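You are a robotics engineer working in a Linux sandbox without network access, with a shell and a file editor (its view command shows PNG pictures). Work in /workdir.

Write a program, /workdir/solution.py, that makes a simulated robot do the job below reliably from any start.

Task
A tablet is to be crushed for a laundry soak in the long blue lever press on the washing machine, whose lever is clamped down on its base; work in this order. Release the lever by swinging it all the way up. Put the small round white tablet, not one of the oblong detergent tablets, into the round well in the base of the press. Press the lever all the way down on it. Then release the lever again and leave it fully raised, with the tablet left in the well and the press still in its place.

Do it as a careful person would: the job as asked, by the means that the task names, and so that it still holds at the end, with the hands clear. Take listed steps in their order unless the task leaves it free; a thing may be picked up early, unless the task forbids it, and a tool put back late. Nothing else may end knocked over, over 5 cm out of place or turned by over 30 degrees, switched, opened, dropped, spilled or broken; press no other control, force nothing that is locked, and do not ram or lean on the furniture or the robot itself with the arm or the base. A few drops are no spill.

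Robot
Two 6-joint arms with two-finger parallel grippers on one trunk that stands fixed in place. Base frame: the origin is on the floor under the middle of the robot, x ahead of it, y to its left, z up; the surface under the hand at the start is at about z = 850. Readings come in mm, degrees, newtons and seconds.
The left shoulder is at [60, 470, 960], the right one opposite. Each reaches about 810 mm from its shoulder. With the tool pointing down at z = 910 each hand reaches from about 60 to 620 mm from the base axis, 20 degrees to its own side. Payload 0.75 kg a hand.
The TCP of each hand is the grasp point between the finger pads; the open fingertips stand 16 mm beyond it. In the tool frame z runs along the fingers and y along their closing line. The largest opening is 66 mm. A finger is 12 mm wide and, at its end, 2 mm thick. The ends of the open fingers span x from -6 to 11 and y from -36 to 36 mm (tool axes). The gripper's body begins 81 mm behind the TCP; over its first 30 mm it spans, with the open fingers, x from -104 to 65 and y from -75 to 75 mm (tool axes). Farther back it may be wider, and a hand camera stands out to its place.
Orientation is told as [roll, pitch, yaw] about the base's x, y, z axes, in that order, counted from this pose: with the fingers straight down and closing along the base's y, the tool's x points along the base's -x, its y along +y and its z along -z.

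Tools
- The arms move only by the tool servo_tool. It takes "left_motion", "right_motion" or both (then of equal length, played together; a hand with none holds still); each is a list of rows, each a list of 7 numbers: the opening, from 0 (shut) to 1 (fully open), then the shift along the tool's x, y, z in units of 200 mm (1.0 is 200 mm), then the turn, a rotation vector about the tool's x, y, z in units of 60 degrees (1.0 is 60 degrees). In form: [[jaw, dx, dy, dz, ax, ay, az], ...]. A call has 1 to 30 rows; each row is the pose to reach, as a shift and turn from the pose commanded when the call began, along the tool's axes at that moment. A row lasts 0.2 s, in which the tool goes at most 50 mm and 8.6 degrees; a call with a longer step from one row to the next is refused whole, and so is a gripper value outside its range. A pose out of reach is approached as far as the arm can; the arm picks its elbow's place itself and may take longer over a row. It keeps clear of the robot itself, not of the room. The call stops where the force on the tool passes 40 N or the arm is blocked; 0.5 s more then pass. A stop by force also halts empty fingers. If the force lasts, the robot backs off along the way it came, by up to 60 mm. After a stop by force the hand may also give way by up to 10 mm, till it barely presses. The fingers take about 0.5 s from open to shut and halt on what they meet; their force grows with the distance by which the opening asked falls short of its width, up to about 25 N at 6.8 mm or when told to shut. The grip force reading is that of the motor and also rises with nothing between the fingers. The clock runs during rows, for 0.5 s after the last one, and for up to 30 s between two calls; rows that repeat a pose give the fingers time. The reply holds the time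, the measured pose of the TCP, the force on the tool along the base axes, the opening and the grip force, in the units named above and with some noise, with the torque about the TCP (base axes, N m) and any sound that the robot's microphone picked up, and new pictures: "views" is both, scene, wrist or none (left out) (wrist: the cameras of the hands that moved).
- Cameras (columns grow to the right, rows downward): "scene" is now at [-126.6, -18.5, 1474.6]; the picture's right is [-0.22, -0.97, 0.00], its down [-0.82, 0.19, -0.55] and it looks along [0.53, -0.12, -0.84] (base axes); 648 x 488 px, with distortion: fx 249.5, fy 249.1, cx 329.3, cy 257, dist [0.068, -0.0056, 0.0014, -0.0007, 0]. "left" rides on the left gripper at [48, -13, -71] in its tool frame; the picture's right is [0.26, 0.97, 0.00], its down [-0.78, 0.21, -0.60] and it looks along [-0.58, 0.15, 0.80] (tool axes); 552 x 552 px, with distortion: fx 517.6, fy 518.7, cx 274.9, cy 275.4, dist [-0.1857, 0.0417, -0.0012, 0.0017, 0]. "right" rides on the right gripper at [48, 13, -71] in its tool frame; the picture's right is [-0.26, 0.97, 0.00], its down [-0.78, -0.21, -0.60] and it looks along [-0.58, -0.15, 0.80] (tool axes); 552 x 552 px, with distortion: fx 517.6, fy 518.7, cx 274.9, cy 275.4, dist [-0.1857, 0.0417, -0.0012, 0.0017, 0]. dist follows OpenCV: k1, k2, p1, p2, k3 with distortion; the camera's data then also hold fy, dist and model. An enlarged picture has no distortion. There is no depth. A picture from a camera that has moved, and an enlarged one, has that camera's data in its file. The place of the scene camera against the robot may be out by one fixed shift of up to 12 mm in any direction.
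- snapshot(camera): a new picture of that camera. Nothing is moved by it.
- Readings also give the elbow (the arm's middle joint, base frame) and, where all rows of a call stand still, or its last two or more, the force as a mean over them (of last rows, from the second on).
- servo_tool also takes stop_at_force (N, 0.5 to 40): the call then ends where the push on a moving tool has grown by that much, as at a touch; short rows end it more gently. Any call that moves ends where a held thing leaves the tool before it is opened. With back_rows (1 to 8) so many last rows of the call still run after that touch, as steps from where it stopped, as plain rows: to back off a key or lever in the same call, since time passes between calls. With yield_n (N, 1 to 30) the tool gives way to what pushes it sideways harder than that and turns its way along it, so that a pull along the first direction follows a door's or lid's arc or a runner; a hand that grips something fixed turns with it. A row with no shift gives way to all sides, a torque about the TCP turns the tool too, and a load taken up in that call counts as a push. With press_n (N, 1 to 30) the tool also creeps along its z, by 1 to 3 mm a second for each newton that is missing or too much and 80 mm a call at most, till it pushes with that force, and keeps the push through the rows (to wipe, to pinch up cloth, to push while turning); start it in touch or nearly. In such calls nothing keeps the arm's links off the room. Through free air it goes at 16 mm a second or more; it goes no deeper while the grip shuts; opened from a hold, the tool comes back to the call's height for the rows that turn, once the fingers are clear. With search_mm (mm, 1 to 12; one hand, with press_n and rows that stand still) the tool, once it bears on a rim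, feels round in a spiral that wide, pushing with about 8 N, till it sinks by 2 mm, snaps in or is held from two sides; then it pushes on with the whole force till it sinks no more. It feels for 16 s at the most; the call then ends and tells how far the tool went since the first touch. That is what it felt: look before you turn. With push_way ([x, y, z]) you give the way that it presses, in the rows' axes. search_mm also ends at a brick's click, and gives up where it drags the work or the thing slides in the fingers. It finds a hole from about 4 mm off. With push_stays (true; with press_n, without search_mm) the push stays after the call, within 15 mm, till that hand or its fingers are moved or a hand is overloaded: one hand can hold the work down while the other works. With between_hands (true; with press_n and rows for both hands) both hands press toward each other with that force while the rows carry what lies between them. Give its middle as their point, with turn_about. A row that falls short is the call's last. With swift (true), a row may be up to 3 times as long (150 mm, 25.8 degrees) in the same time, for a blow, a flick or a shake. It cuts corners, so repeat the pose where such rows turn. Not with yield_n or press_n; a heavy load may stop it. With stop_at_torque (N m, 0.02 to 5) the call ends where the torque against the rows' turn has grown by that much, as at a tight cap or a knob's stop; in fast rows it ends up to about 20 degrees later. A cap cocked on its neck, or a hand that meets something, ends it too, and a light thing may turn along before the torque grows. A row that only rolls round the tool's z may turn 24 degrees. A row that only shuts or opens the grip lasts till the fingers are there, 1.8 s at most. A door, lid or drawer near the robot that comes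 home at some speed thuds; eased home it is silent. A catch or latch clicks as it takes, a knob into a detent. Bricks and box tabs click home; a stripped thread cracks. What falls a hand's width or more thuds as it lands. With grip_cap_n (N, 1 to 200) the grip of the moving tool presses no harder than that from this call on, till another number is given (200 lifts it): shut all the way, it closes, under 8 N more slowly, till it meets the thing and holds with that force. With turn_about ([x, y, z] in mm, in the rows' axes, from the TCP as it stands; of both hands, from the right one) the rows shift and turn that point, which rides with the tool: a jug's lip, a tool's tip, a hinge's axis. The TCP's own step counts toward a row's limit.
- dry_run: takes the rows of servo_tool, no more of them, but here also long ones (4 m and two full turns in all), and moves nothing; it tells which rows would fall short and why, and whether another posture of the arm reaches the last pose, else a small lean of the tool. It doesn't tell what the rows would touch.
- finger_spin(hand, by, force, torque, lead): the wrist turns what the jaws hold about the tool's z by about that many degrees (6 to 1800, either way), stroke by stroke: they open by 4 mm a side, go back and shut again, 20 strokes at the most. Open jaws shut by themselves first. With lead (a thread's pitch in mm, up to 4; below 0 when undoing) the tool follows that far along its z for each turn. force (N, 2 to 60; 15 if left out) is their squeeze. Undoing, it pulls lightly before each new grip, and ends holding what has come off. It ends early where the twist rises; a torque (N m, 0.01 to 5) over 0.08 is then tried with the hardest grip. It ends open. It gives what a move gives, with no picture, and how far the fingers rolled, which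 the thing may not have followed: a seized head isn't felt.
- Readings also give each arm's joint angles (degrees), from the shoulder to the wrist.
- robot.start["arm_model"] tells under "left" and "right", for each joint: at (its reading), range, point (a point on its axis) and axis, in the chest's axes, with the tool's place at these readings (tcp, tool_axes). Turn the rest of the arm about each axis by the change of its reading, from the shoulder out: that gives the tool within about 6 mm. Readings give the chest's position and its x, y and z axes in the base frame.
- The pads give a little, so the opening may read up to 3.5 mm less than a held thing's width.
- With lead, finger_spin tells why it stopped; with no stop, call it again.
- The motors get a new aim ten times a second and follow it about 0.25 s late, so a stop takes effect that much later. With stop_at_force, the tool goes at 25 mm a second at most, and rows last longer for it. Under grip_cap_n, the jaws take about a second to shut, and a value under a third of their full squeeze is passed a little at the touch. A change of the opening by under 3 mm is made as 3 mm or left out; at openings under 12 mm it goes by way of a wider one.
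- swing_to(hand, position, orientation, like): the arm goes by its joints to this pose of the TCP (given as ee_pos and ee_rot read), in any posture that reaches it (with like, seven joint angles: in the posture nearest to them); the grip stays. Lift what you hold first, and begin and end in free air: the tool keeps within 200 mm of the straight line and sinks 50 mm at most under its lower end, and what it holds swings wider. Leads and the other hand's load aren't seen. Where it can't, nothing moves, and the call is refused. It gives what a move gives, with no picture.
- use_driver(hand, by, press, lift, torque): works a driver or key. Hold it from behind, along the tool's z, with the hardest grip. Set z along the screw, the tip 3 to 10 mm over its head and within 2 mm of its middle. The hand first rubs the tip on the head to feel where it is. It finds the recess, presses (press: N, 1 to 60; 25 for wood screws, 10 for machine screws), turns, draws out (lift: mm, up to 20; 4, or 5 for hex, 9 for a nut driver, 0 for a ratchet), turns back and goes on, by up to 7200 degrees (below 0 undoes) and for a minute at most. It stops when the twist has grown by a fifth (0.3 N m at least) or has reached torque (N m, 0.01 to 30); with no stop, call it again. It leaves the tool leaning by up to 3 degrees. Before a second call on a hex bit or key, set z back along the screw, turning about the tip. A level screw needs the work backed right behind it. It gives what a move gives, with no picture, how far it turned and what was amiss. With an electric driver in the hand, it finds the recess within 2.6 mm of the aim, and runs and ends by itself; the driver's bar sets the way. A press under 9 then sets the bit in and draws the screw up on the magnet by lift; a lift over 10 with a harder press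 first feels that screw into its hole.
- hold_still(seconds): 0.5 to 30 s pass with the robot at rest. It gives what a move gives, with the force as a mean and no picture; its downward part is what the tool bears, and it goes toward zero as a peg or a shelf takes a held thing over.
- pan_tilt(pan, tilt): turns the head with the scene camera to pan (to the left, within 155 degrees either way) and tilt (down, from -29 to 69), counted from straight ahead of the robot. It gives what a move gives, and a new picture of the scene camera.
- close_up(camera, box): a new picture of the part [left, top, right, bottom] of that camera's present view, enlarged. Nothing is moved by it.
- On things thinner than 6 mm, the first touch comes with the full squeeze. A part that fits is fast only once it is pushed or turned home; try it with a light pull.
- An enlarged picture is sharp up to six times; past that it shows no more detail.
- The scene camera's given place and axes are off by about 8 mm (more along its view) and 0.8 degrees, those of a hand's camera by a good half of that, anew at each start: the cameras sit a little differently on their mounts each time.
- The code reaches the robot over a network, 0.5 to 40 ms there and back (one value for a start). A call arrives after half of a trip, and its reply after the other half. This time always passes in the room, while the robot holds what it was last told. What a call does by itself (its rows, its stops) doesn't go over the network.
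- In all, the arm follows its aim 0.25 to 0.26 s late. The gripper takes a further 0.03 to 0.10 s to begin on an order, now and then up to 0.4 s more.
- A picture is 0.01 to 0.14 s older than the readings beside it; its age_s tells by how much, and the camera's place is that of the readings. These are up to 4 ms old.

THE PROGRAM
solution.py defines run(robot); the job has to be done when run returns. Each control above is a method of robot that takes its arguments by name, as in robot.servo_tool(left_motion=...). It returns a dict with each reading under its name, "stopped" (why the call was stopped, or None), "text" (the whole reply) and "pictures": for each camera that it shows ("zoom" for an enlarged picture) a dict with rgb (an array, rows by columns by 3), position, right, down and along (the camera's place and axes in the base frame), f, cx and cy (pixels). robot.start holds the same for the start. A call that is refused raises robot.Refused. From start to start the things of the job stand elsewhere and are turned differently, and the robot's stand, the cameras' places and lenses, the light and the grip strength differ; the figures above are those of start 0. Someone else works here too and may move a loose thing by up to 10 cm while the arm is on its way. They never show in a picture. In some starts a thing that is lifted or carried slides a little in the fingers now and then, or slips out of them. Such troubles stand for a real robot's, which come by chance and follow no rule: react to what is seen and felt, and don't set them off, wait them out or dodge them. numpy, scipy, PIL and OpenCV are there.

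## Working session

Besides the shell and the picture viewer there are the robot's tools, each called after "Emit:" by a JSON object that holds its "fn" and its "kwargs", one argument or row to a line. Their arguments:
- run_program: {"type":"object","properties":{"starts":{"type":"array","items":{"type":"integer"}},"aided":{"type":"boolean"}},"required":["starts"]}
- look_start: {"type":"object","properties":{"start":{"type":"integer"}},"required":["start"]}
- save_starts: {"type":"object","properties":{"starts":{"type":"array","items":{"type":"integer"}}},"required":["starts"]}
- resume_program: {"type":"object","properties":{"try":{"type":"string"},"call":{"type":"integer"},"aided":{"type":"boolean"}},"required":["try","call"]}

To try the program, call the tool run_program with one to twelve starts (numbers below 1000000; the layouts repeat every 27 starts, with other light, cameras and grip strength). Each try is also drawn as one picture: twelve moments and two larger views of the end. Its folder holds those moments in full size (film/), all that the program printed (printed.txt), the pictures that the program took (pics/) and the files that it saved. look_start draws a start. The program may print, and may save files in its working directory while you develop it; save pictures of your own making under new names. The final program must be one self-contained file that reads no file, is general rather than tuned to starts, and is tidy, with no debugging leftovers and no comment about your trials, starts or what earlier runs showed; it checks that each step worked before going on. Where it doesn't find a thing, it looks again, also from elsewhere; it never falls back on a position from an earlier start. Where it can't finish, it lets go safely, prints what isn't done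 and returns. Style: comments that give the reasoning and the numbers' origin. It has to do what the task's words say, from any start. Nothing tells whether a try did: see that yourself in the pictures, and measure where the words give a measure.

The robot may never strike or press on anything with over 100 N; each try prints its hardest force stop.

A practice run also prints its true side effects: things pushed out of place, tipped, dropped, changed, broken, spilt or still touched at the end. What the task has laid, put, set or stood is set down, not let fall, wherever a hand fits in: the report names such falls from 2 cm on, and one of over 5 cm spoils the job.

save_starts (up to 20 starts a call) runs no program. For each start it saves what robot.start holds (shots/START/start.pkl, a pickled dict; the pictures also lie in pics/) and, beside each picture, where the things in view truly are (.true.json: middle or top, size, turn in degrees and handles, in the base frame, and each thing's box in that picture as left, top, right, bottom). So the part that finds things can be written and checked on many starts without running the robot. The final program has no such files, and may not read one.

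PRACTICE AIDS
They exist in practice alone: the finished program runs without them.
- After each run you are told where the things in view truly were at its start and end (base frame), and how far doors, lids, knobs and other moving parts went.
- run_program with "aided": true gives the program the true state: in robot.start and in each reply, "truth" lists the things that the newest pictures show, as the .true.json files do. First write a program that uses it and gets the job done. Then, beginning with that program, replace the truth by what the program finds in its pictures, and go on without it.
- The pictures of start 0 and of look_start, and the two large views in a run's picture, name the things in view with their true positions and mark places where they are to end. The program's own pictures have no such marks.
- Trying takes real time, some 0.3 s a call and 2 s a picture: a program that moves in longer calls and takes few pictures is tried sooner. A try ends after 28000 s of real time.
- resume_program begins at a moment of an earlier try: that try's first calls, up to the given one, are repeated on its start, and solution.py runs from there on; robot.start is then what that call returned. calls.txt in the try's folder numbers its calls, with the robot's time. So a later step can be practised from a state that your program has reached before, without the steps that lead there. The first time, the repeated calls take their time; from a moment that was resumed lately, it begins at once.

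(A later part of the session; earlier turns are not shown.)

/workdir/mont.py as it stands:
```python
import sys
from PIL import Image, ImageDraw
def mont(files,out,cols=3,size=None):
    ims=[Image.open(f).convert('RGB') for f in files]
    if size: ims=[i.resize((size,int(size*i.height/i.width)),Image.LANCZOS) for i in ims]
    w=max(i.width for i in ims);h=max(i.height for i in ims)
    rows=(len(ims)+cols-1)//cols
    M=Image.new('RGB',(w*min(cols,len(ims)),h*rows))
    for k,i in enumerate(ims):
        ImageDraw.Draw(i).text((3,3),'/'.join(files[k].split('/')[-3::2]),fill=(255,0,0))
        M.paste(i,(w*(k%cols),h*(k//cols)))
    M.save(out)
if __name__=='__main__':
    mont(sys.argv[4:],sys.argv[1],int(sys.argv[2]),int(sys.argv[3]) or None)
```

Emit:
{"fn": "run_program", "kwargs": {
  "starts": [0,2,3,4,5,6],
  "aided": true
}}

```text
start 0: the program ran to its end; ended at 60 s after 41 calls; force stops 0; side effects: pill crusher is still touched; picture: runs/031_start0/film.png
truly, at the start (base frame, mm): crusher lever middle [396.0, 0.0, 885.0], turned to 0.0 degrees (shut -100.0, open 0.0); tablet middle [389.0, -120.0, 879.0], turned 90.0 degrees; pill crusher top [429.0, 0.0, 863.0], turned -90.0 degrees; gall soap bar middle [389.0, -120.0, 863.0], turned 90.0 degrees; button middle [409.0, 100.0, 852.0], turned 90.0 degrees; pill crusher middle [399.0, 0.0, 872.0], turned -90.0 degrees; sponge middle [500.0, -280.0, 866.0]; washing machine program dial middle [299.0, -65.0, 776.0], turned to -0.0 degrees (shut 0.0, open 315.0); washing machine power button middle [307.0, -220.0, 760.0], slid to -0.0 (shut 0.0, open 2.0); washing machine soap drawer middle [390.0, 116.0, 770.0], slid to 0.0 (shut 0.0, open 200.0); bottle cap middle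 [659.0, 20.0, 1063.0], turned -90.0 degrees; dosing cup middle [559.0, 140.0, 880.0], turned 90.0 degrees; washing machine start button middle [307.0, -325.0, 760.0], slid to -0.0 (shut 0.0, open 2.0); tumble dryer start button middle [287.0, 305.0, 760.0], slid to -0.0 (shut 0.0, open 2.0)
truly, at the end (base frame, mm): crusher lever middle [401.0, 1.0, 910.0], turned to -17.1 degrees (shut -100.0, open 0.0); tablet middle [389.0, -120.0, 879.0], turned 90.0 degrees; pill crusher top [430.0, 2.0, 863.0], turned -88.0 degrees; pill crusher middle [400.0, 1.0, 872.0], turned -88.0 degrees; button middle [409.0, 100.0, 852.0], turned 90.0 degrees; washing machine program dial middle [299.0, -65.0, 776.0], turned to -0.0 degrees (shut 0.0, open 315.0); washing machine soap drawer middle [390.0, 116.0, 770.0], slid to 0.0 (shut 0.0, open 200.0); gall soap bar middle [389.0, -120.0, 863.0], turned 90.0 degrees; dosing cup middle [559.0, 140.0, 880.0], turned 90.0 degrees; laundry liquid bottle middle [659.0, 20.0, 959.0], turned -90.0 degrees; sponge middle [500.0, -280.0, 866.0]; washing machine start button middle [307.0, -325.0, 760.0], slid to -0.0 (shut 0.0, open 2.0); bottle cap middle [659.0, 20.0, 1063.0], turned -90.0 degrees; tablet tub middle [679.0, -200.0, 872.0], turned 90.0 degrees; washing machine door middle [306.0, -72.0, 442.0], turned to 0.0 degrees (shut 0.0, open 130.0)
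truly, parts that move: crusher lever turns from -100 (shut) to 0 (open) degrees: 0 at the start, -17.5 to 0 on the way, -17.1 at the end; washing machine program dial turns from 0 (shut) to 315 (open) degrees: -0 at the start, -0 to -0 on the way, -0 at the end; washing machine power button slides from 0 (shut) to 2 (open) mm: -0 at the start, -0 to -0 on the way, -0 at the end; washing machine soap drawer slides from 0 (shut) to 200 (open) mm: 0 at the start, 0 to 0 on the way, 0 at the end; washing machine start button slides from 0 (shut) to 2 (open) mm: -0 at the start, -0 to -0 on the way, -0 at the end; tumble dryer start button slides from 0 (shut) to 2 (open) mm: -0 at the start, -0 to -0 on the way, -0 at the end; spray bottle trigger turns from 0 (shut) to 20 (open) degrees: -0 at the start, -0 to -0 on the way, -0 at the end; washing machine door turns from 0 (shut) to 130 (open) degrees: 0 at the start, 0 to 0 on the way, 0 at the end
[state 12 pre-pin] f=17.0 [  3.  -5. -21.] 0.3>8.9 at=[  9.9 176.2  -0.5] w=29.7 | H [ 0.1 -0.1 -0. ] [ 4.1 -8.  12.1] L-9.5 P[399.0, 1.0, 872.0]/1.0/0
f=15.8 [  2.  -6. -20.] 9.3>18.0 at=[ 17.8 176.3  -0.7] w=29.7 | H [ 0.4  0.4 -0.1] [ 1.6 -4.4 13.3] L-17.5 P[400.0, 1.0, 872.0]/2.0/0
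  7r BAD 83/149 z3 a17.5 [401.6  -5.6   0.9]
SLIP the press isn't where it was

start 2: the program ran to its end; ended at 70 s after 50 calls; force stops 0; side effects: pill crusher is still touched; picture: runs/031_start2/film.png
truly, at the start (base frame, mm): crusher lever middle [437.0, 25.0, 885.0], turned to 0.0 degrees (shut -100.0, open 0.0); tablet middle [430.0, -95.0, 879.0], turned 90.0 degrees; pill crusher top [470.0, 25.0, 863.0], turned -90.0 degrees; gall soap bar middle [430.0, -95.0, 863.0], turned 90.0 degrees; button middle [450.0, 125.0, 852.0], turned 90.0 degrees; pill crusher middle [440.0, 25.0, 872.0], turned -90.0 degrees; washing machine program dial middle [299.0, -65.0, 776.0], turned to -0.0 degrees (shut 0.0, open 315.0); sponge middle [500.0, -280.0, 866.0]; washing machine soap drawer middle [390.0, 116.0, 770.0], slid to 0.0 (shut 0.0, open 200.0); washing machine power button middle [307.0, -220.0, 760.0], slid to -0.0 (shut 0.0, open 2.0); tumble dryer start button middle [287.0, 305.0, 760.0], slid to -0.0 (shut 0.0, open 2.0); dosing cup middle [600.0, 165.0, 880.0], turned 90.0 degrees; washing machine start button middle [307.0, -325.0, 760.0], slid to -0.0 (shut 0.0, open 2.0)
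truly, at the end (base frame, mm): crusher lever middle [441.0, 24.0, 905.0], turned to -13.7 degrees (shut -100.0, open 0.0); tablet middle [430.0, -95.0, 879.0], turned 90.0 degrees; pill crusher top [472.0, 25.0, 863.0], turned -89.0 degrees; pill crusher middle [442.0, 24.0, 872.0], turned -89.0 degrees; button middle [450.0, 125.0, 852.0], turned 90.0 degrees; washing machine soap drawer middle [390.0, 116.0, 770.0], slid to 0.0 (shut 0.0, open 200.0); gall soap bar middle [430.0, -95.0, 863.0], turned 90.0 degrees; dosing cup middle [600.0, 165.0, 880.0], turned 90.0 degrees; laundry liquid bottle middle [700.0, 45.0, 959.0], turned -90.0 degrees; bottle cap middle [700.0, 45.0, 1063.0], turned -90.0 degrees; tablet tub middle [720.0, -175.0, 872.0], turned 90.0 degrees
truly, parts that move: crusher lever turns from -100 (shut) to 0 (open) degrees: 0 at the start, -14 to 0 on the way, -13.7 at the end; washing machine program dial turns from 0 (shut) to 315 (open) degrees: -0 at the start, -0 to -0 on the way, -0 at the end; washing machine soap drawer slides from 0 (shut) to 200 (open) mm: 0 at the start, 0 to 0 on the way, 0 at the end; washing machine power button slides from 0 (shut) to 2 (open) mm: -0 at the start, -0 to -0 on the way, -0 at the end; tumble dryer start button slides from 0 (shut) to 2 (open) mm: -0 at the start, -0 to -0 on the way, -0 at the end; washing machine start button slides from 0 (shut) to 2 (open) mm: -0 at the start, -0 to -0 on the way, -0 at the end; tumble dryer power button slides from 0 (shut) to 2 (open) mm: -0 at the start, -0 to -0 on the way, -0 at the end; spray bottle trigger turns from 0 (shut) to 20 (open) degrees: -0 at the start, -0 to -0 on the way, -0 at the end
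[state 12 pre-pin] f=17.0 [  4.  -5. -21.] 0.3>8.8 at=[  7.5 175.9  -1.8] w=29.5 | H [-0.1 -0.7  0.1] [ 9.7 -9.  13.7] L-7.0 P[440.0, 24.0, 872.0]/1.0/0
f=18.5 [  2.  -6. -23.] 7.0>15.4 at=[ 14.7 174.7  -2. ] w=29.5 | H [1.3 1.5 0.3] [ 4.4 -5.2 13.5] L-14.0 P[442.0, 24.0, 872.0]/1.0/0
  7r BAD 68/134 z2 a14.0 [443.   18.9   0.5]
SLIP the press isn't where it was

start 3: the program ran to its end; ended at 76 s after 53 calls; force stops 0; side effects: pill crusher is still touched; picture: runs/031_start3/film.png
truly, at the start (base frame, mm): crusher lever middle [437.0, 39.0, 885.0], turned to 0.0 degrees (shut -100.0, open 0.0); tablet middle [430.0, -81.0, 879.0], turned 90.0 degrees; pill crusher top [470.0, 39.0, 863.0], turned -90.0 degrees; gall soap bar middle [430.0, -81.0, 863.0], turned 90.0 degrees; button middle [450.0, 139.0, 852.0], turned 90.0 degrees; pill crusher middle [440.0, 39.0, 872.0], turned -90.0 degrees; washing machine program dial middle [299.0, -65.0, 776.0], turned to -0.0 degrees (shut 0.0, open 315.0); washing machine soap drawer middle [390.0, 116.0, 770.0], slid to 0.0 (shut 0.0, open 200.0); sponge middle [500.0, -280.0, 866.0]; washing machine power button middle [307.0, -220.0, 760.0], slid to -0.0 (shut 0.0, open 2.0); tumble dryer start button middle [287.0, 305.0, 760.0], slid to -0.0 (shut 0.0, open 2.0); dosing cup middle [600.0, 179.0, 880.0], turned 90.0 degrees
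truly, at the end (base frame, mm): crusher lever middle [453.0, 38.0, 924.0], turned to -27.6 degrees (shut -100.0, open 0.0); tablet middle [430.0, -81.0, 879.0], turned 90.0 degrees; pill crusher top [477.0, 39.0, 863.0], turned -89.0 degrees; pill crusher middle [447.0, 38.0, 872.0], turned -89.0 degrees; button middle [450.0, 139.0, 852.0], turned 90.0 degrees; gall soap bar middle [430.0, -81.0, 863.0], turned 90.0 degrees; dosing cup middle [600.0, 179.0, 880.0], turned 90.0 degrees; laundry liquid bottle middle [700.0, 59.0, 959.0], turned -90.0 degrees; bottle cap middle [700.0, 59.0, 1063.0], turned -90.0 degrees; tablet tub middle [720.0, -161.0, 872.0], turned 90.0 degrees
truly, parts that move: crusher lever turns from -100 (shut) to 0 (open) degrees: 0 at the start, -27.9 to 0 on the way, -27.6 at the end; washing machine program dial turns from 0 (shut) to 315 (open) degrees: -0 at the start, -0 to -0 on the way, -0 at the end; washing machine soap drawer slides from 0 (shut) to 200 (open) mm: 0 at the start, 0 to 0 on the way, 0 at the end; washing machine power button slides from 0 (shut) to 2 (open) mm: -0 at the start, -0 to -0 on the way, -0 at the end; tumble dryer start button slides from 0 (shut) to 2 (open) mm: -0 at the start, -0 to -0 on the way, -0 at the end; tumble dryer power button slides from 0 (shut) to 2 (open) mm: -0 at the start, -0 to -0 on the way, -0 at the end; washing machine start button slides from 0 (shut) to 2 (open) mm: -0 at the start, -0 to -0 on the way, -0 at the end; spray bottle trigger turns from 0 (shut) to 20 (open) degrees: -0 at the start, -0 to -0 on the way, -0 at the end
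[state 12 pre-pin] f=17.0 [  4.  -5. -21.] 0.1>8.5 at=[ 11.8 175.   -0.6] w=29.2 | H [0.9 0.7 0.3] [ 1.9 -2.3 14. ] L-12.1 P[442.0, 40.0, 872.0]/1.0/0
f=13.4 [  3.  -5. -18.] 11.5>20.0 at=[ 20.4 177.3   0.1] w=29.5 | H [1.2 0.1 0.2] [ 1.  -2.4 13. ] L-20.5 P[443.0, 40.0, 872.0]/1.0/0
f=13.0 [  2.  -6. -18.] 20.0>29.1 at=[ 28.2 173.9  -1. ] w=29.6 | H [ 0.7  0.3 -0. ] [ 6.6 -7.5 13.6] L-27.9 P[447.0, 38.0, 872.0]/2.0/0
F 14.012069837092964 0.0 23.4

start 4: the program ran to its end; ended at 64 s after 46 calls; force stops 0; side effects: pill crusher is still touched; picture: runs/031_start4/film.png
truly, at the start (base frame, mm): crusher lever middle [388.0, 0.0, 885.0], turned to 0.0 degrees (shut -100.0, open 0.0); tablet middle [381.0, -120.0, 879.0], turned 90.0 degrees; pill crusher top [421.0, 0.0, 863.0], turned -90.0 degrees; gall soap bar middle [381.0, -120.0, 863.0], turned 90.0 degrees; button middle [401.0, 100.0, 852.0], turned 90.0 degrees; pill crusher middle [391.0, 0.0, 872.0], turned -90.0 degrees; sponge middle [500.0, -280.0, 866.0]; bottle cap middle [651.0, 20.0, 1063.0], turned -90.0 degrees; washing machine program dial middle [299.0, -65.0, 776.0], turned to -0.0 degrees (shut 0.0, open 315.0); dosing cup middle [551.0, 140.0, 880.0], turned 90.0 degrees; washing machine power button middle [307.0, -220.0, 760.0], slid to -0.0 (shut 0.0, open 2.0); washing machine soap drawer middle [390.0, 116.0, 770.0], slid to 0.0 (shut 0.0, open 200.0); washing machine start button middle [307.0, -325.0, 760.0], slid to -0.0 (shut 0.0, open 2.0); laundry liquid bottle middle [651.0, 20.0, 959.0], turned -90.0 degrees
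truly, at the end (base frame, mm): crusher lever middle [394.0, 0.0, 910.0], turned to -17.6 degrees (shut -100.0, open 0.0); tablet middle [381.0, -120.0, 879.0], turned 90.0 degrees; pill crusher top [423.0, 0.0, 863.0], turned -89.0 degrees; pill crusher middle [393.0, 0.0, 872.0], turned -89.0 degrees; button middle [401.0, 100.0, 852.0], turned 90.0 degrees; washing machine program dial middle [299.0, -65.0, 776.0], turned to -0.0 degrees (shut 0.0, open 315.0); washing machine soap drawer middle [390.0, 116.0, 770.0], slid to 0.0 (shut 0.0, open 200.0); gall soap bar middle [381.0, -120.0, 863.0], turned 90.0 degrees; dosing cup middle [551.0, 140.0, 880.0], turned 90.0 degrees; laundry liquid bottle middle [651.0, 20.0, 959.0], turned -90.0 degrees; sponge middle [500.0, -280.0, 866.0]; washing machine start button middle [307.0, -325.0, 760.0], slid to -0.0 (shut 0.0, open 2.0); bottle cap middle [651.0, 20.0, 1063.0], turned -90.0 degrees; tablet tub middle [671.0, -200.0, 872.0], turned 90.0 degrees; washing machine door middle [306.0, -72.0, 442.0], turned to 0.0 degrees (shut 0.0, open 130.0)
truly, parts that move: crusher lever turns from -100 (shut) to 0 (open) degrees: 0 at the start, -17.9 to 0 on the way, -17.6 at the end; washing machine program dial turns from 0 (shut) to 315 (open) degrees: -0 at the start, -0 to -0 on the way, -0 at the end; washing machine power button slides from 0 (shut) to 2 (open) mm: -0 at the start, -0 to -0 on the way, -0 at the end; washing machine soap drawer slides from 0 (shut) to 200 (open) mm: 0 at the start, 0 to 0 on the way, 0 at the end; washing machine start button slides from 0 (shut) to 2 (open) mm: -0 at the start, -0 to -0 on the way, -0 at the end; tumble dryer start button slides from 0 (shut) to 2 (open) mm: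 -0 at the start, -0 to -0 on the way, -0 at the end; spray bottle trigger turns from 0 (shut) to 20 (open) degrees: -0 at the start, -0 to -0 on the way, -0 at the end; tumble dryer power button slides from 0 (shut) to 2 (open) mm: -0 at the start, -0 to -0 on the way, -0 at the end
[state 12 pre-pin] f=17.0 [  3.  -5. -21.] 0.1>8.7 at=[ 10.4 175.8  -0.4] w=29.4 | H [-0.   0.6 -0. ] [ 1.2 -3.9 13.3] L-10.2 P[392.0, 0.0, 872.0]/1.0/0
f=15.2 [  2.  -6. -19.] 10.2>18.2 at=[ 18.4 176.3   0.3] w=29.7 | H [1.8 0.1 0.1] [ 6.5 -8.9 12.2] L-17.9 P[393.0, -1.0, 872.0]/1.0/0
  7r BAD 91/136 z10 a17.5 [403.1  -4.6   1.2]
SLIP the press isn't where it was

start 5: the program crashed; ended at 6 s after 7 calls; force stops 0; side effects: none; picture: runs/031_start5/film.png
truly, at the start (base frame, mm): crusher lever middle [437.0, 56.0, 885.0], turned to 0.0 degrees (shut -100.0, open 0.0); tablet middle [430.0, -64.0, 879.0], turned 90.0 degrees; pill crusher top [470.0, 56.0, 863.0], turned -90.0 degrees; gall soap bar middle [430.0, -64.0, 863.0], turned 90.0 degrees; button middle [450.0, 156.0, 852.0], turned 90.0 degrees; pill crusher middle [440.0, 56.0, 872.0], turned -90.0 degrees; washing machine program dial middle [299.0, -65.0, 776.0], turned to -0.0 degrees (shut 0.0, open 315.0); washing machine soap drawer middle [390.0, 116.0, 770.0], slid to 0.0 (shut 0.0, open 200.0); dosing cup middle [600.0, 196.0, 880.0], turned 90.0 degrees; cleaning cloth middle [468.0, 402.0, 853.0], its own corners [[579.0, 288.0, 854.0], [584.0, 505.0, 853.0], [364.0, 512.0, 854.0], [359.0, 294.0, 853.0]], 100% lying open; sponge middle [500.0, -280.0, 866.0]; bottle cap middle [700.0, 76.0, 1063.0], turned -90.0 degrees; washing machine power button middle [307.0, -220.0,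 760.0], slid to -0.0 (shut 0.0, open 2.0); tumble dryer start button middle [287.0, 305.0, 760.0], slid to -0.0 (shut 0.0, open 2.0)
truly, at the end (base frame, mm): crusher lever middle [437.0, 56.0, 885.0], turned to 0.0 degrees (shut -100.0, open 0.0); tablet middle [430.0, -64.0, 879.0], turned 90.0 degrees; pill crusher top [470.0, 56.0, 863.0], turned -90.0 degrees; sponge middle [500.0, -280.0, 866.0]; cleaning cloth middle [468.0, 402.0, 853.0], its own corners [[579.0, 288.0, 854.0], [584.0, 505.0, 853.0], [364.0, 512.0, 854.0], [359.0, 294.0, 853.0]], 100% lying open; button middle [450.0, 156.0, 852.0], turned 90.0 degrees; dosing cup middle [600.0, 196.0, 880.0], turned 90.0 degrees; bottle cap middle [700.0, 76.0, 1063.0], turned -90.0 degrees; gall soap bar middle [430.0, -64.0, 863.0], turned 90.0 degrees; pill crusher middle [440.0, 56.0, 872.0], turned -90.0 degrees; spray bottle trigger middle [807.0, -208.0, 1075.0], turned to -0.0 degrees (shut 0.0, open 20.0); laundry liquid bottle middle [700.0, 76.0, 959.0], turned -90.0 degrees; detergent tablet middle [699.0, -174.0, 861.0], turned 102.0 degrees; washing machine soap drawer middle [390.0, 116.0, 770.0], slid to 0.0 (shut 0.0, open 200.0); spray bottle middle [800.0, -245.0, 985.0], turned -100.0 degrees; face cloth middle [728.0, 402.0, 853.0], its own corners [[827.0, 298.0, 853.0], [833.0, 496.0, 854.0], [634.0, 502.0, 854.0], [628.0, 305.0, 854.0]], 100% lying open
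truly, parts that move: crusher lever turns from -100 (shut) to 0 (open) degrees: 0 at the start, 0 to 0 on the way, 0 at the end; washing machine program dial turns from 0 (shut) to 315 (open) degrees: -0 at the start, -0 to -0 on the way, -0 at the end; washing machine soap drawer slides from 0 (shut) to 200 (open) mm: 0 at the start, 0 to 0 on the way, 0 at the end; washing machine power button slides from 0 (shut) to 2 (open) mm: -0 at the start, -0 to -0 on the way, -0 at the end; tumble dryer start button slides from 0 (shut) to 2 (open) mm: -0 at the start, -0 to -0 on the way, -0 at the end; tumble dryer power button slides from 0 (shut) to 2 (open) mm: -0 at the start, -0 to -0 on the way, -0 at the end; washing machine start button slides from 0 (shut) to 2 (open) mm: -0 at the start, -0 to -0 on the way, -0 at the end; spray bottle trigger turns from 0 (shut) to 20 (open) degrees: -0 at the start, -0 to -0 on the way, -0 at the end
Traceback (most recent call last):
  File "solution.py", line 951, in run
    job.come_in();job.face_lever();job.pin()
    ~~~~~~~~~~~^^
  File "solution.py", line 710, in come_in
    check(hand.travel(hand.posture_for(*self.exits[hand])), "the way to the lever is blocked")
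                      ~~~~~~~~~~~~~~~~^^^^^^^^^^^^^^^^^^^
  File "solution.py", line 236, in posture_for
    raise Trouble(f"the {self.side} hand can't reach {np.round(position)}")
<run_path>.Trouble: the right hand can't reach [ 290.   39. 1040.]

start 6: the program ran to its end; ended at 23 s after 15 calls; force stops 0; side effects: none; picture: runs/031_start6/film.png
truly, at the start (base frame, mm): crusher lever middle [437.0, -8.0, 885.0], turned to 0.0 degrees (shut -100.0, open 0.0); tablet middle [430.0, -128.0, 879.0], turned 90.0 degrees; pill crusher top [470.0, -8.0, 863.0], turned -90.0 degrees; gall soap bar middle [430.0, -128.0, 863.0], turned 90.0 degrees; button middle [450.0, 92.0, 852.0], turned 90.0 degrees; pill crusher middle [440.0, -8.0, 872.0], turned -90.0 degrees; sponge middle [500.0, -330.0, 866.0]; washing machine program dial middle [299.0, -115.0, 776.0], turned to -0.0 degrees (shut 0.0, open 315.0); washing machine power button middle [307.0, -270.0, 760.0], slid to -0.0 (shut 0.0, open 2.0); washing machine soap drawer middle [390.0, 66.0, 770.0], slid to 0.0 (shut 0.0, open 200.0); tumble dryer start button middle [287.0, 255.0, 760.0], slid to -0.0 (shut 0.0, open 2.0); cleaning cloth middle [468.0, 352.0, 853.0], its own corners [[579.0, 238.0, 854.0], [584.0, 455.0, 853.0], [364.0, 462.0, 854.0], [359.0, 244.0, 853.0]], 100% lying open; washing machine start button middle [307.0, -375.0, 760.0], slid to -0.0 (shut 0.0, open 2.0); dosing cup middle [600.0, 132.0, 880.0], turned 90.0 degrees
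truly, at the end (base frame, mm): crusher lever middle [437.0, -8.0, 885.0], turned to 0.0 degrees (shut -100.0, open 0.0); tablet middle [430.0, -128.0, 879.0], turned 90.0 degrees; pill crusher top [470.0, -8.0, 863.0], turned -90.0 degrees; button middle [450.0, 92.0, 852.0], turned 90.0 degrees; pill crusher middle [440.0, -8.0, 872.0], turned -90.0 degrees; washing machine soap drawer middle [390.0, 66.0, 770.0], slid to 0.0 (shut 0.0, open 200.0); gall soap bar middle [430.0, -128.0, 863.0], turned 90.0 degrees; dosing cup middle [600.0, 132.0, 880.0], turned 90.0 degrees; laundry liquid bottle middle [700.0, 12.0, 959.0], turned -90.0 degrees; bottle cap middle [700.0, 12.0, 1063.0], turned -90.0 degrees; sponge middle [500.0, -330.0, 866.0]; tablet tub middle [720.0, -208.0, 872.0], turned 90.0 degrees; washer tap middle [833.0, -50.0, 1020.0], turned to 90.0 degrees (shut 0.0, open 90.0)
truly, parts that move: crusher lever turns from -100 (shut) to 0 (open) degrees: 0 at the start, 0 to 0 on the way, 0 at the end; washing machine program dial turns from 0 (shut) to 315 (open) degrees: -0 at the start, -0 to -0 on the way, -0 at the end; washing machine power button slides from 0 (shut) to 2 (open) mm: -0 at the start, -0 to -0 on the way, -0 at the end; washing machine soap drawer slides from 0 (shut) to 200 (open) mm: 0 at the start, 0 to 0 on the way, 0 at the end; tumble dryer start button slides from 0 (shut) to 2 (open) mm: -0 at the start, -0 to -0 on the way, -0 at the end; washing machine start button slides from 0 (shut) to 2 (open) mm: -0 at the start, -0 to -0 on the way, -0 at the end; tumble dryer power button slides from 0 (shut) to 2 (open) mm: -0 at the start, -0 to -0 on the way, -0 at the end; spray bottle trigger turns from 0 (shut) to 20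 (open) degrees: -0 at the start, -0 to -0 on the way, -0 at the end
[state 12 pre-pin]   4l BAD 44/110 z6 a0.3 [441.7 -12.1   0. ]
SLIP the press isn't where it was
```

```bash
cd /workdir; python3 mont.py /tmp/m.png 3 520 runs/031_start0/fit_07_right.png runs/031_start2/fit_07_right.png runs/031_start4/fit_07_right.png runs/031_start6/fit_04_left.png runs/031_start6/fit_03_right.png runs/031_start6/fit_01_scene.png
```

```text
(no output)
```

View /tmp/m.png

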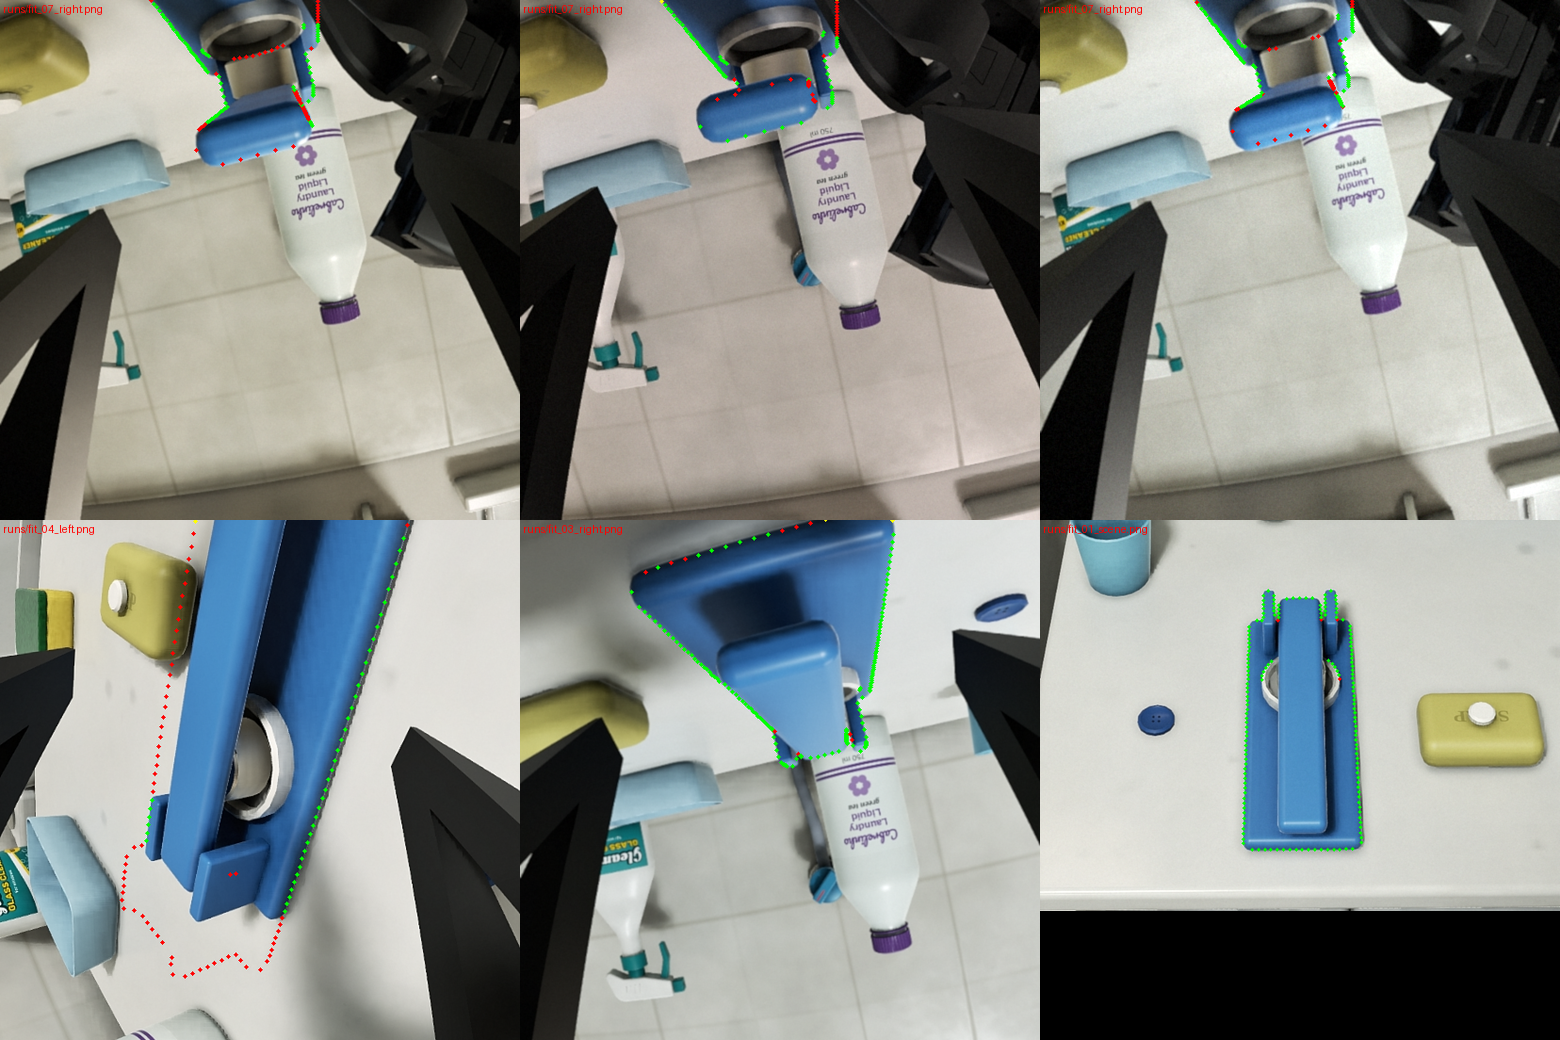

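```bash
cd /workdir/dev; cat setup12.py e15.py e16.py; cut -c1-200 ../runs/020_start1/printed.txt | tail -30; cut -c1-200 ../runs/021_start1/printed.txt | tail -30
```

```text
PARK=np.array([25,-10,85,0,75,-140.])
K=np.array([2.5,3.4,4.7,.9,2.0,1e9]);MID=(LAG_DOWN+LAG_UP)/2
def give(a,q,F):
    return np.degrees(a.forward(q,True)[2][:3]).T@F/1000/K
def both(robot,paths,**o):
    kw={}
    for a,cs in paths.items():
        p0,r0=a.forward(a.command)
        kw[a.side+'_motion']=np.array([[a.opening/FULL_OPEN,*((p-p0)@r0/200),*(rotvec(r0.T@r)/60)] for p,r in map(a.forward,cs)]).tolist()
    r=robot.servo_tool(swift=True,**kw,**o)
    for a,cs in paths.items():
        a.read(r);a.command=cs[-1]
        if r['stopped']:a.command=a.q+MID
    if r['stopped']:print('STOP',r['stopped'][:80])
    return not r['stopped']
LOG=[]
def run(robot):
    arms={s:Arm(robot,s) for s in('left','right')};W=World(robot,arms)
    W.overview=robot.pan_tilt(pan=0,tilt=45)['pictures']['scene']
    for s,a in arms.items():
        a.swing(PARK);a.find_mount([robot.start['pictures'][s],a.snapshot()])
    T={t['name']:t for t in robot.start['truth'] if 'centre' in t}
    W.state[:3]=T['pill crusher']['centre'][:2]+[0]
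    ok=W.update(W.zoom([W.place([x,y,z]) for x in(-110,110) for y in(-40,40) for z in(0,45)],15));dbg_fit(W,'scene',ok)
    a=arms['right'];h=arms['left']
    a.go(W.place([-40,-60,230]),leaning(30,10))
    p=W.place([-20,0,170]);a.go(p,leaning(40,0))
    ok=W.update(a.snapshot(),a);dbg_fit(W,'viewR',ok)
    def grip(th,r=178):
        return W.place(HINGE+turn(y=th)@[-r,0,1]),leaning(33+.3*th,W.state[2])
    a.go(W.place([-150,-90,190]),leaning(30,0))
    R=leaning(44,-108)@turn(z=90)
    if R[0,0]>0:R=R@turn(z=180)
    TIP=np.array([2.7,0,17]);hold=[-60,13,11]
    p=W.place(hold)-R@TIP-R[:,2]*90
    q,m=h.joints_for(p+[0,0,100],R,np.array([40,30,70,30,60,0.]));h.travel(q)
    h.go(p,R)
    ok=W.update(h.snapshot(),h);dbg_fit(W,'viewL',ok)
    p=W.place(hold)-R@TIP-R[:,2]*40
    h.go(p,R);h.settle(p,R)
    ok=W.update(h.snapshot(),h);dbg_fit(W,'preL',ok)
    h.jaws(0)
    p=W.place(hold)-R@TIP-R[:,2]*10
    h.go(p,R,step=10);h.settle(p,R)
    p=W.place(hold)-R@TIP
    h.go(p+R[:,2]*2,R,step=4);qh=h.q.copy()
def run(robot):
    arms={s:Arm(robot,s) for s in('left','right')};W=World(robot,arms)
    W.overview=robot.pan_tilt(pan=0,tilt=45)['pictures']['scene']
    for s,a in arms.items():
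        a.swing(PARK);a.find_mount([robot.start['pictures'][s],a.snapshot()])
    T={t['name']:t for t in robot.start['truth'] if 'centre' in t}
    W.state[:3]=T['pill crusher']['centre'][:2]+[0]
    scene(W,'scene')
    a=arms['right'];h=arms['left']
    R=turn(y=-5)@TOOL_DOWN
    a.travel(a.joints_for(W.place([-100,-20,170]),R)[0])
    ok=W.update(a.snapshot(),a);dbg_fit(W,'viewR',ok)
    p,R=hold_pose(W,h,'near',90)
    q,m=h.joints_for(p+[0,0,80],R,np.array([40,30,70,30,60,0.]));h.travel(q);h.go(p,R)
    ok=W.update(h.snapshot(),h);dbg_fit(W,'viewH',ok)
    # right fingertip presses on the lever's top
    a.opening=0
    Ra=turn(y=-30)@TOOL_DOWN;pa=W.place([-85,0,42])-Ra@FINGERTIP
    a.go(pa+[0,0,30],Ra);a.settle(pa+[0,0,30],Ra);a.go(pa-[0,0,2],Ra,step=5)
    a.send([a.q+SAG+a.strain(a.q,-22*UP,FINGERTIP)]*3);rep(a,'anchor',goal=pa);a0=a.pose[0]
    h.opening=0
    for X,y,t in((-40,22,50),(-40,22,46),(-40,24,40),(-40,24,53)):
        HOLDS['left','near']=(X,y,t,107,90)
        p,R=hold_pose(W,h,'near',25);h.go(p,R);h.settle(p,R)
        p,R=hold_pose(W,h,'near',8);h.go(p,R,step=5);h.settle(p,R)
        p,R=hold_pose(W,h,'near',-1);h.go(p,R,step=3)
        q0=h.q.copy();p0=h.pose[0];tang=unit(np.cross(UP,p0-h.shoulder));rad=np.cross(tang,UP);way=tang
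        print('SPOT',t,'z',(p0+h.pose[1]@FINGERTIP)[2]-850)
        for f in(0,2,4,6,8,10,12,14,16,18):
            q=h.joints_for(p0+way*((h.pose[0]-p0)@way),R)[0]
            ok=h.send([q+SAG+h.strain(q,-14*UP+f*way,FINGERTIP)]*3)
            d=h.pose[0]+h.pose[1]@FINGERTIP-p0-R@FINGERTIP
            if f==0:d0=d
            print(f'  f={f} d={d@way:.1f} {d@rad:.1f} {d[2]:.1f} Ft={-h.force@tang:.1f} Fr={h.force@rad:.1f} Fz={h.force[2]:.1f} anchor {np.array(h.reply["right_ee_pos"])-a0}')
            if abs((d-d0)@way)>9 or not ok:break
        h.send([h.q+SAG]*3);h.go(h.pose[0]-25*R[:,2])
    robot.close_up(camera='scene',box=[250,150,400,300])
def run(robot):
    arms={s:Arm(robot,s) for s in('left','right')};W=World(robot,arms)
    W.overview=robot.pan_tilt(pan=0,tilt=45)['pictures']['scene']
    for s,a in arms.items():
        a.swing(PARK);a.find_mount([robot.start['pictures'][s],a.snapshot()])
    T={t['name']:t for t in robot.start['truth'] if 'centre' in t}
    W.state[:3]=T['pill crusher']['centre'][:2]+[0]
    scene(W,'scene')
    a=arms['right'];h=arms['left']
    R=turn(y=-5)@TOOL_DOWN
    a.travel(a.joints_for(W.place([-100,-20,170]),R)[0])
    ok=W.update(a.snapshot(),a);dbg_fit(W,'viewR',ok)
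    p,R=hold_pose(W,h,'near',90)
    q,m=h.joints_for(p+[0,0,80],R,np.array([40,30,70,30,60,0.]));h.travel(q);h.go(p,R)
    ok=W.update(h.snapshot(),h);dbg_fit(W,'viewH',ok)
    # right fingertip presses on the lever's top
    a.opening=0
    Ra=turn(y=-45)@TOOL_DOWN;pa=W.place([-90,0,42])-Ra@FINGERTIP
    a.go(pa+[0,0,30],Ra);a.settle(pa+[0,0,30],Ra);a.go(pa-[0,0,2],Ra,step=5)
    a.send([a.q+SAG+a.strain(a.q,-22*UP,FINGERTIP)]*3);rep(a,'anchor',goal=pa);a0=a.pose[0]
    h.opening=0
    for X,y,t,roll in((-30,22,43,90),(-30,22,40,90),(-30,22,37,90),(-30,22,33,90),(-30,22,50,90),(-30,22,45,70),(-30,22,42,50),(-30,22,35,25),(-30,22,33,0),(-30,22,48,110),(-30,22,48,130)):
        HOLDS['left','near']=(X,y,t,100,roll)
        p,R=hold_pose(W,h,'near',25);h.go(p,R);h.settle(p,R)
        p,R=hold_pose(W,h,'near',8);h.go(p,R,step=5);h.settle(p,R)
        p,R=hold_pose(W,h,'near',-1);h.go(p,R,step=3)
        q0=h.q.copy();p0=h.pose[0];tang=unit(np.cross(UP,p0-h.shoulder));rad=np.cross(tang,UP);way=tang
        print('SPOT',t,roll,'z',(p0+h.pose[1]@FINGERTIP)[2]-850)
        for f in(0,4,6,8,10,12,14,16,18):
            q=h.joints_for(p0+way*((h.pose[0]-p0)@way),R)[0]
            ok=h.send([q+SAG+h.strain(q,-14*UP+f*way,FINGERTIP)]*3)
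            d=h.pose[0]+h.pose[1]@FINGERTIP-p0-R@FINGERTIP
            if f==0:d0=d
            print(f'{f}:{d@way:.1f}',end=' ')
            if abs((d-d0)@way)>4 or not ok:break
        print(h.force,np.array(h.reply['right_ee_pos'])-a0);h.send([h.q+SAG]*3);h.go(h.pose[0]-25*R[:,2])
    robot.close_up(camera='scene',box=[250,150,400,300])
SPOT (-55, 110, 0) 30 0 z 2.0847315667097064
  f=0 d=0.1 -0.2 -0.1 Ft=-3.4 Fr=16.3 Fz=23.2
  f=3 d=0.2 -0.4 -0.1 Ft=2.0 Fr=7.0 Fz=21.8
  f=6 d=0.3 -0.4 0.1 Ft=10.6 Fr=-4.0 Fz=17.5
  f=9 d=0.4 -0.3 0.1 Ft=10.8 Fr=5.6 Fz=21.3
  f=12 d=0.5 -0.3 -0.0 Ft=13.7 Fr=7.8 Fz=22.1
  f=15 d=0.7 -0.3 -0.0 Ft=15.6 Fr=9.2 Fz=23.2
  f=18 d=0.8 -0.5 -0.0 Ft=21.3 Fr=4.0 Fz=20.6
  f=21 d=1.0 -0.8 -0.2 Ft=23.9 Fr=6.2 Fz=22.8
  f=24 d=1.2 -0.8 -0.3 Ft=26.8 Fr=6.4 Fz=24.2
SPOT (-30, 0, 42) 50 90 z 43.45611859047051
  f=0 d=0.3 0.2 -0.3 Ft=-3.1 Fr=13.9 Fz=22.5
  f=3 d=0.3 0.0 -0.3 Ft=5.9 Fr=-2.2 Fz=22.0
  f=6 d=0.5 -0.1 -0.4 Ft=8.5 Fr=-7.5 Fz=21.4
  f=9 d=3.2 -0.1 -0.3 Ft=8.7 Fr=-4.4 Fz=22.9
  f=12 d=16.2 1.5 -0.3 Ft=7.5 Fr=-12.2 Fz=22.8
  f=0 d=17.0 3.7 -0.4 Ft=1.1 Fr=-17.8 Fz=26.2
  f=-3 d=16.8 3.6 -0.4 Ft=-0.6 Fr=-20.7 Fz=25.5
  f=-6 d=16.7 3.7 -0.4 Ft=-3.3 Fr=-11.2 Fz=25.3
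  f=-9 d=7.5 2.4 -0.4 Ft=-3.1 Fr=-10.4 Fz=25.2
SPOT (-30, 0, 42) 25 90 z 44.527763574419964
  f=0 d=0.1 -0.1 -0.3 Ft=0.0 Fr=13.3 Fz=25.1
  f=3 d=0.1 -0.3 -0.3 Ft=2.7 Fr=8.7 Fz=23.5
  f=6 d=0.2 -0.4 0.0 Ft=5.2 Fr=3.4 Fz=24.0
  f=9 d=4.6 -0.4 -0.2 Ft=7.4 Fr=-6.5 Fz=23.2
  f=12 d=18.5 1.0 0.1 Ft=8.7 Fr=-21.3 Fz=19.4
  f=0 d=20.5 5.1 -0.3 Ft=1.1 Fr=-27.8 Fz=22.2
  f=-3 d=20.4 5.4 -0.2 Ft=-0.5 Fr=-26.8 Fz=22.2
  f=-6 d=20.0 5.9 -0.1 Ft=-3.0 Fr=-22.2 Fz=22.5
  f=-9 d=11.4 6.3 -0.2 Ft=-4.2 Fr=-9.6 Fz=25.3
anchor t=25.8 p=[348.2  -5.  913.9] err=[2.9 1.4 6.7] lag=[0.1 2.1 1.4 1.9 0.3 0.1] F=[ 3.9 10.7 26.3] T=[-0.33, -0.12, -0.09] w=0.0 g=25.7 
SPOT 50 z 12.139487244259954
  f=0 d=0.2 -0.2 -0.3 Ft=0.4 Fr=10.3 Fz=14.4 anchor [ 3.9  1.3 -1.6]
  f=2 d=0.4 -0.2 -0.3 Ft=3.1 Fr=3.4 Fz=13.6 anchor [ 4.   1.3 -1.6]
  f=4 d=0.9 -0.4 -0.2 Ft=2.2 Fr=7.6 Fz=15.6 anchor [ 4.1  1.3 -1.7]
  f=6 d=6.2 -0.9 -0.2 Ft=4.4 Fr=-0.6 Fz=17.0 anchor [ 4.1  1.3 -1.7]
  f=8 d=18.4 -1.6 -0.0 Ft=4.3 Fr=-2.0 Fz=16.1 anchor [ 4.1  1.3 -1.7]
SPOT 46 z 12.600332481642795
  f=0 d=0.1 -0.1 -0.3 Ft=-1.4 Fr=10.0 Fz=11.5 anchor [ 3.8  1.  -1.9]
  f=2 d=0.4 -1.0 -0.5 Ft=2.3 Fr=5.9 Fz=13.0 anchor [ 3.8  1.  -1.9]
  f=4 d=1.6 -1.8 -0.5 Ft=4.0 Fr=4.9 Fz=14.7 anchor [ 3.9  1.  -2. ]
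  f=6 d=8.2 -2.3 -0.4 Ft=5.8 Fr=-3.8 Fz=13.8 anchor [ 3.9  1.  -2. ]
  f=8 d=20.0 -2.4 -0.3 Ft=8.3 Fr=-10.3 Fz=16.1 anchor [ 3.9  1.  -2. ]
SPOT 40 z 12.628076632685179
  f=0 d=0.1 0.2 -0.2 Ft=0.9 Fr=6.7 Fz=13.8 anchor [ 3.8  0.9 -1.9]
  f=2 d=0.2 0.1 -0.3 Ft=6.2 Fr=-6.7 Fz=12.2 anchor [ 3.8  0.9 -1.9]
  f=4 d=0.4 -0.1 -0.3 Ft=8.3 Fr=-2.0 Fz=12.9 anchor [ 3.8  1.  -1.9]
  f=6 d=0.5 -0.1 -0.3 Ft=9.7 Fr=-2.8 Fz=12.0 anchor [ 3.8  1.  -2. ]
  f=8 d=0.9 -0.2 -0.5 Ft=12.4 Fr=-3.9 Fz=12.8 anchor [ 3.9  1.  -2. ]
  f=10 d=2.9 -0.8 -0.3 Ft=8.6 Fr=3.3 Fz=15.5 anchor [ 4.   0.9 -2. ]
  f=12 d=5.8 -1.0 -0.5 Ft=15.1 Fr=-10.8 Fz=14.7 anchor [ 4.   0.9 -2. ]
  f=14 d=12.1 -1.5 -0.3 Ft=15.6 Fr=-11.3 Fz=15.9 anchor [ 4.1  0.9 -2.1]
SPOT 53 z 12.23813487651978
  f=0 d=0.2 0.2 -0.4 Ft=1.7 Fr=3.6 Fz=12.3 anchor [ 3.7  0.8 -1.9]
  f=2 d=0.5 -0.2 -0.4 Ft=5.9 Fr=-3.5 Fz=13.4 anchor [ 3.8  0.9 -1.9]
  f=4 d=0.5 -0.2 -0.4 Ft=1.5 Fr=13.7 Fz=15.1 anchor [ 3.8  0.8 -2. ]
  f=6 d=0.6 -0.2 -0.4 Ft=4.7 Fr=8.5 Fz=16.3 anchor [ 3.9  0.9 -2. ]
  f=8 d=1.9 -0.4 -0.4 Ft=7.8 Fr=6.6 Fz=14.9 anchor [ 3.9  0.8 -2. ]
  f=10 d=6.5 -1.1 -0.4 Ft=10.4 Fr=-3.8 Fz=15.6 anchor [ 4.   0.9 -2. ]
  f=12 d=32.4 -3.6 -10.1 Ft=1.4 Fr=2.6 Fz=12.9 anchor [ 4.   0.8 -2. ]
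```

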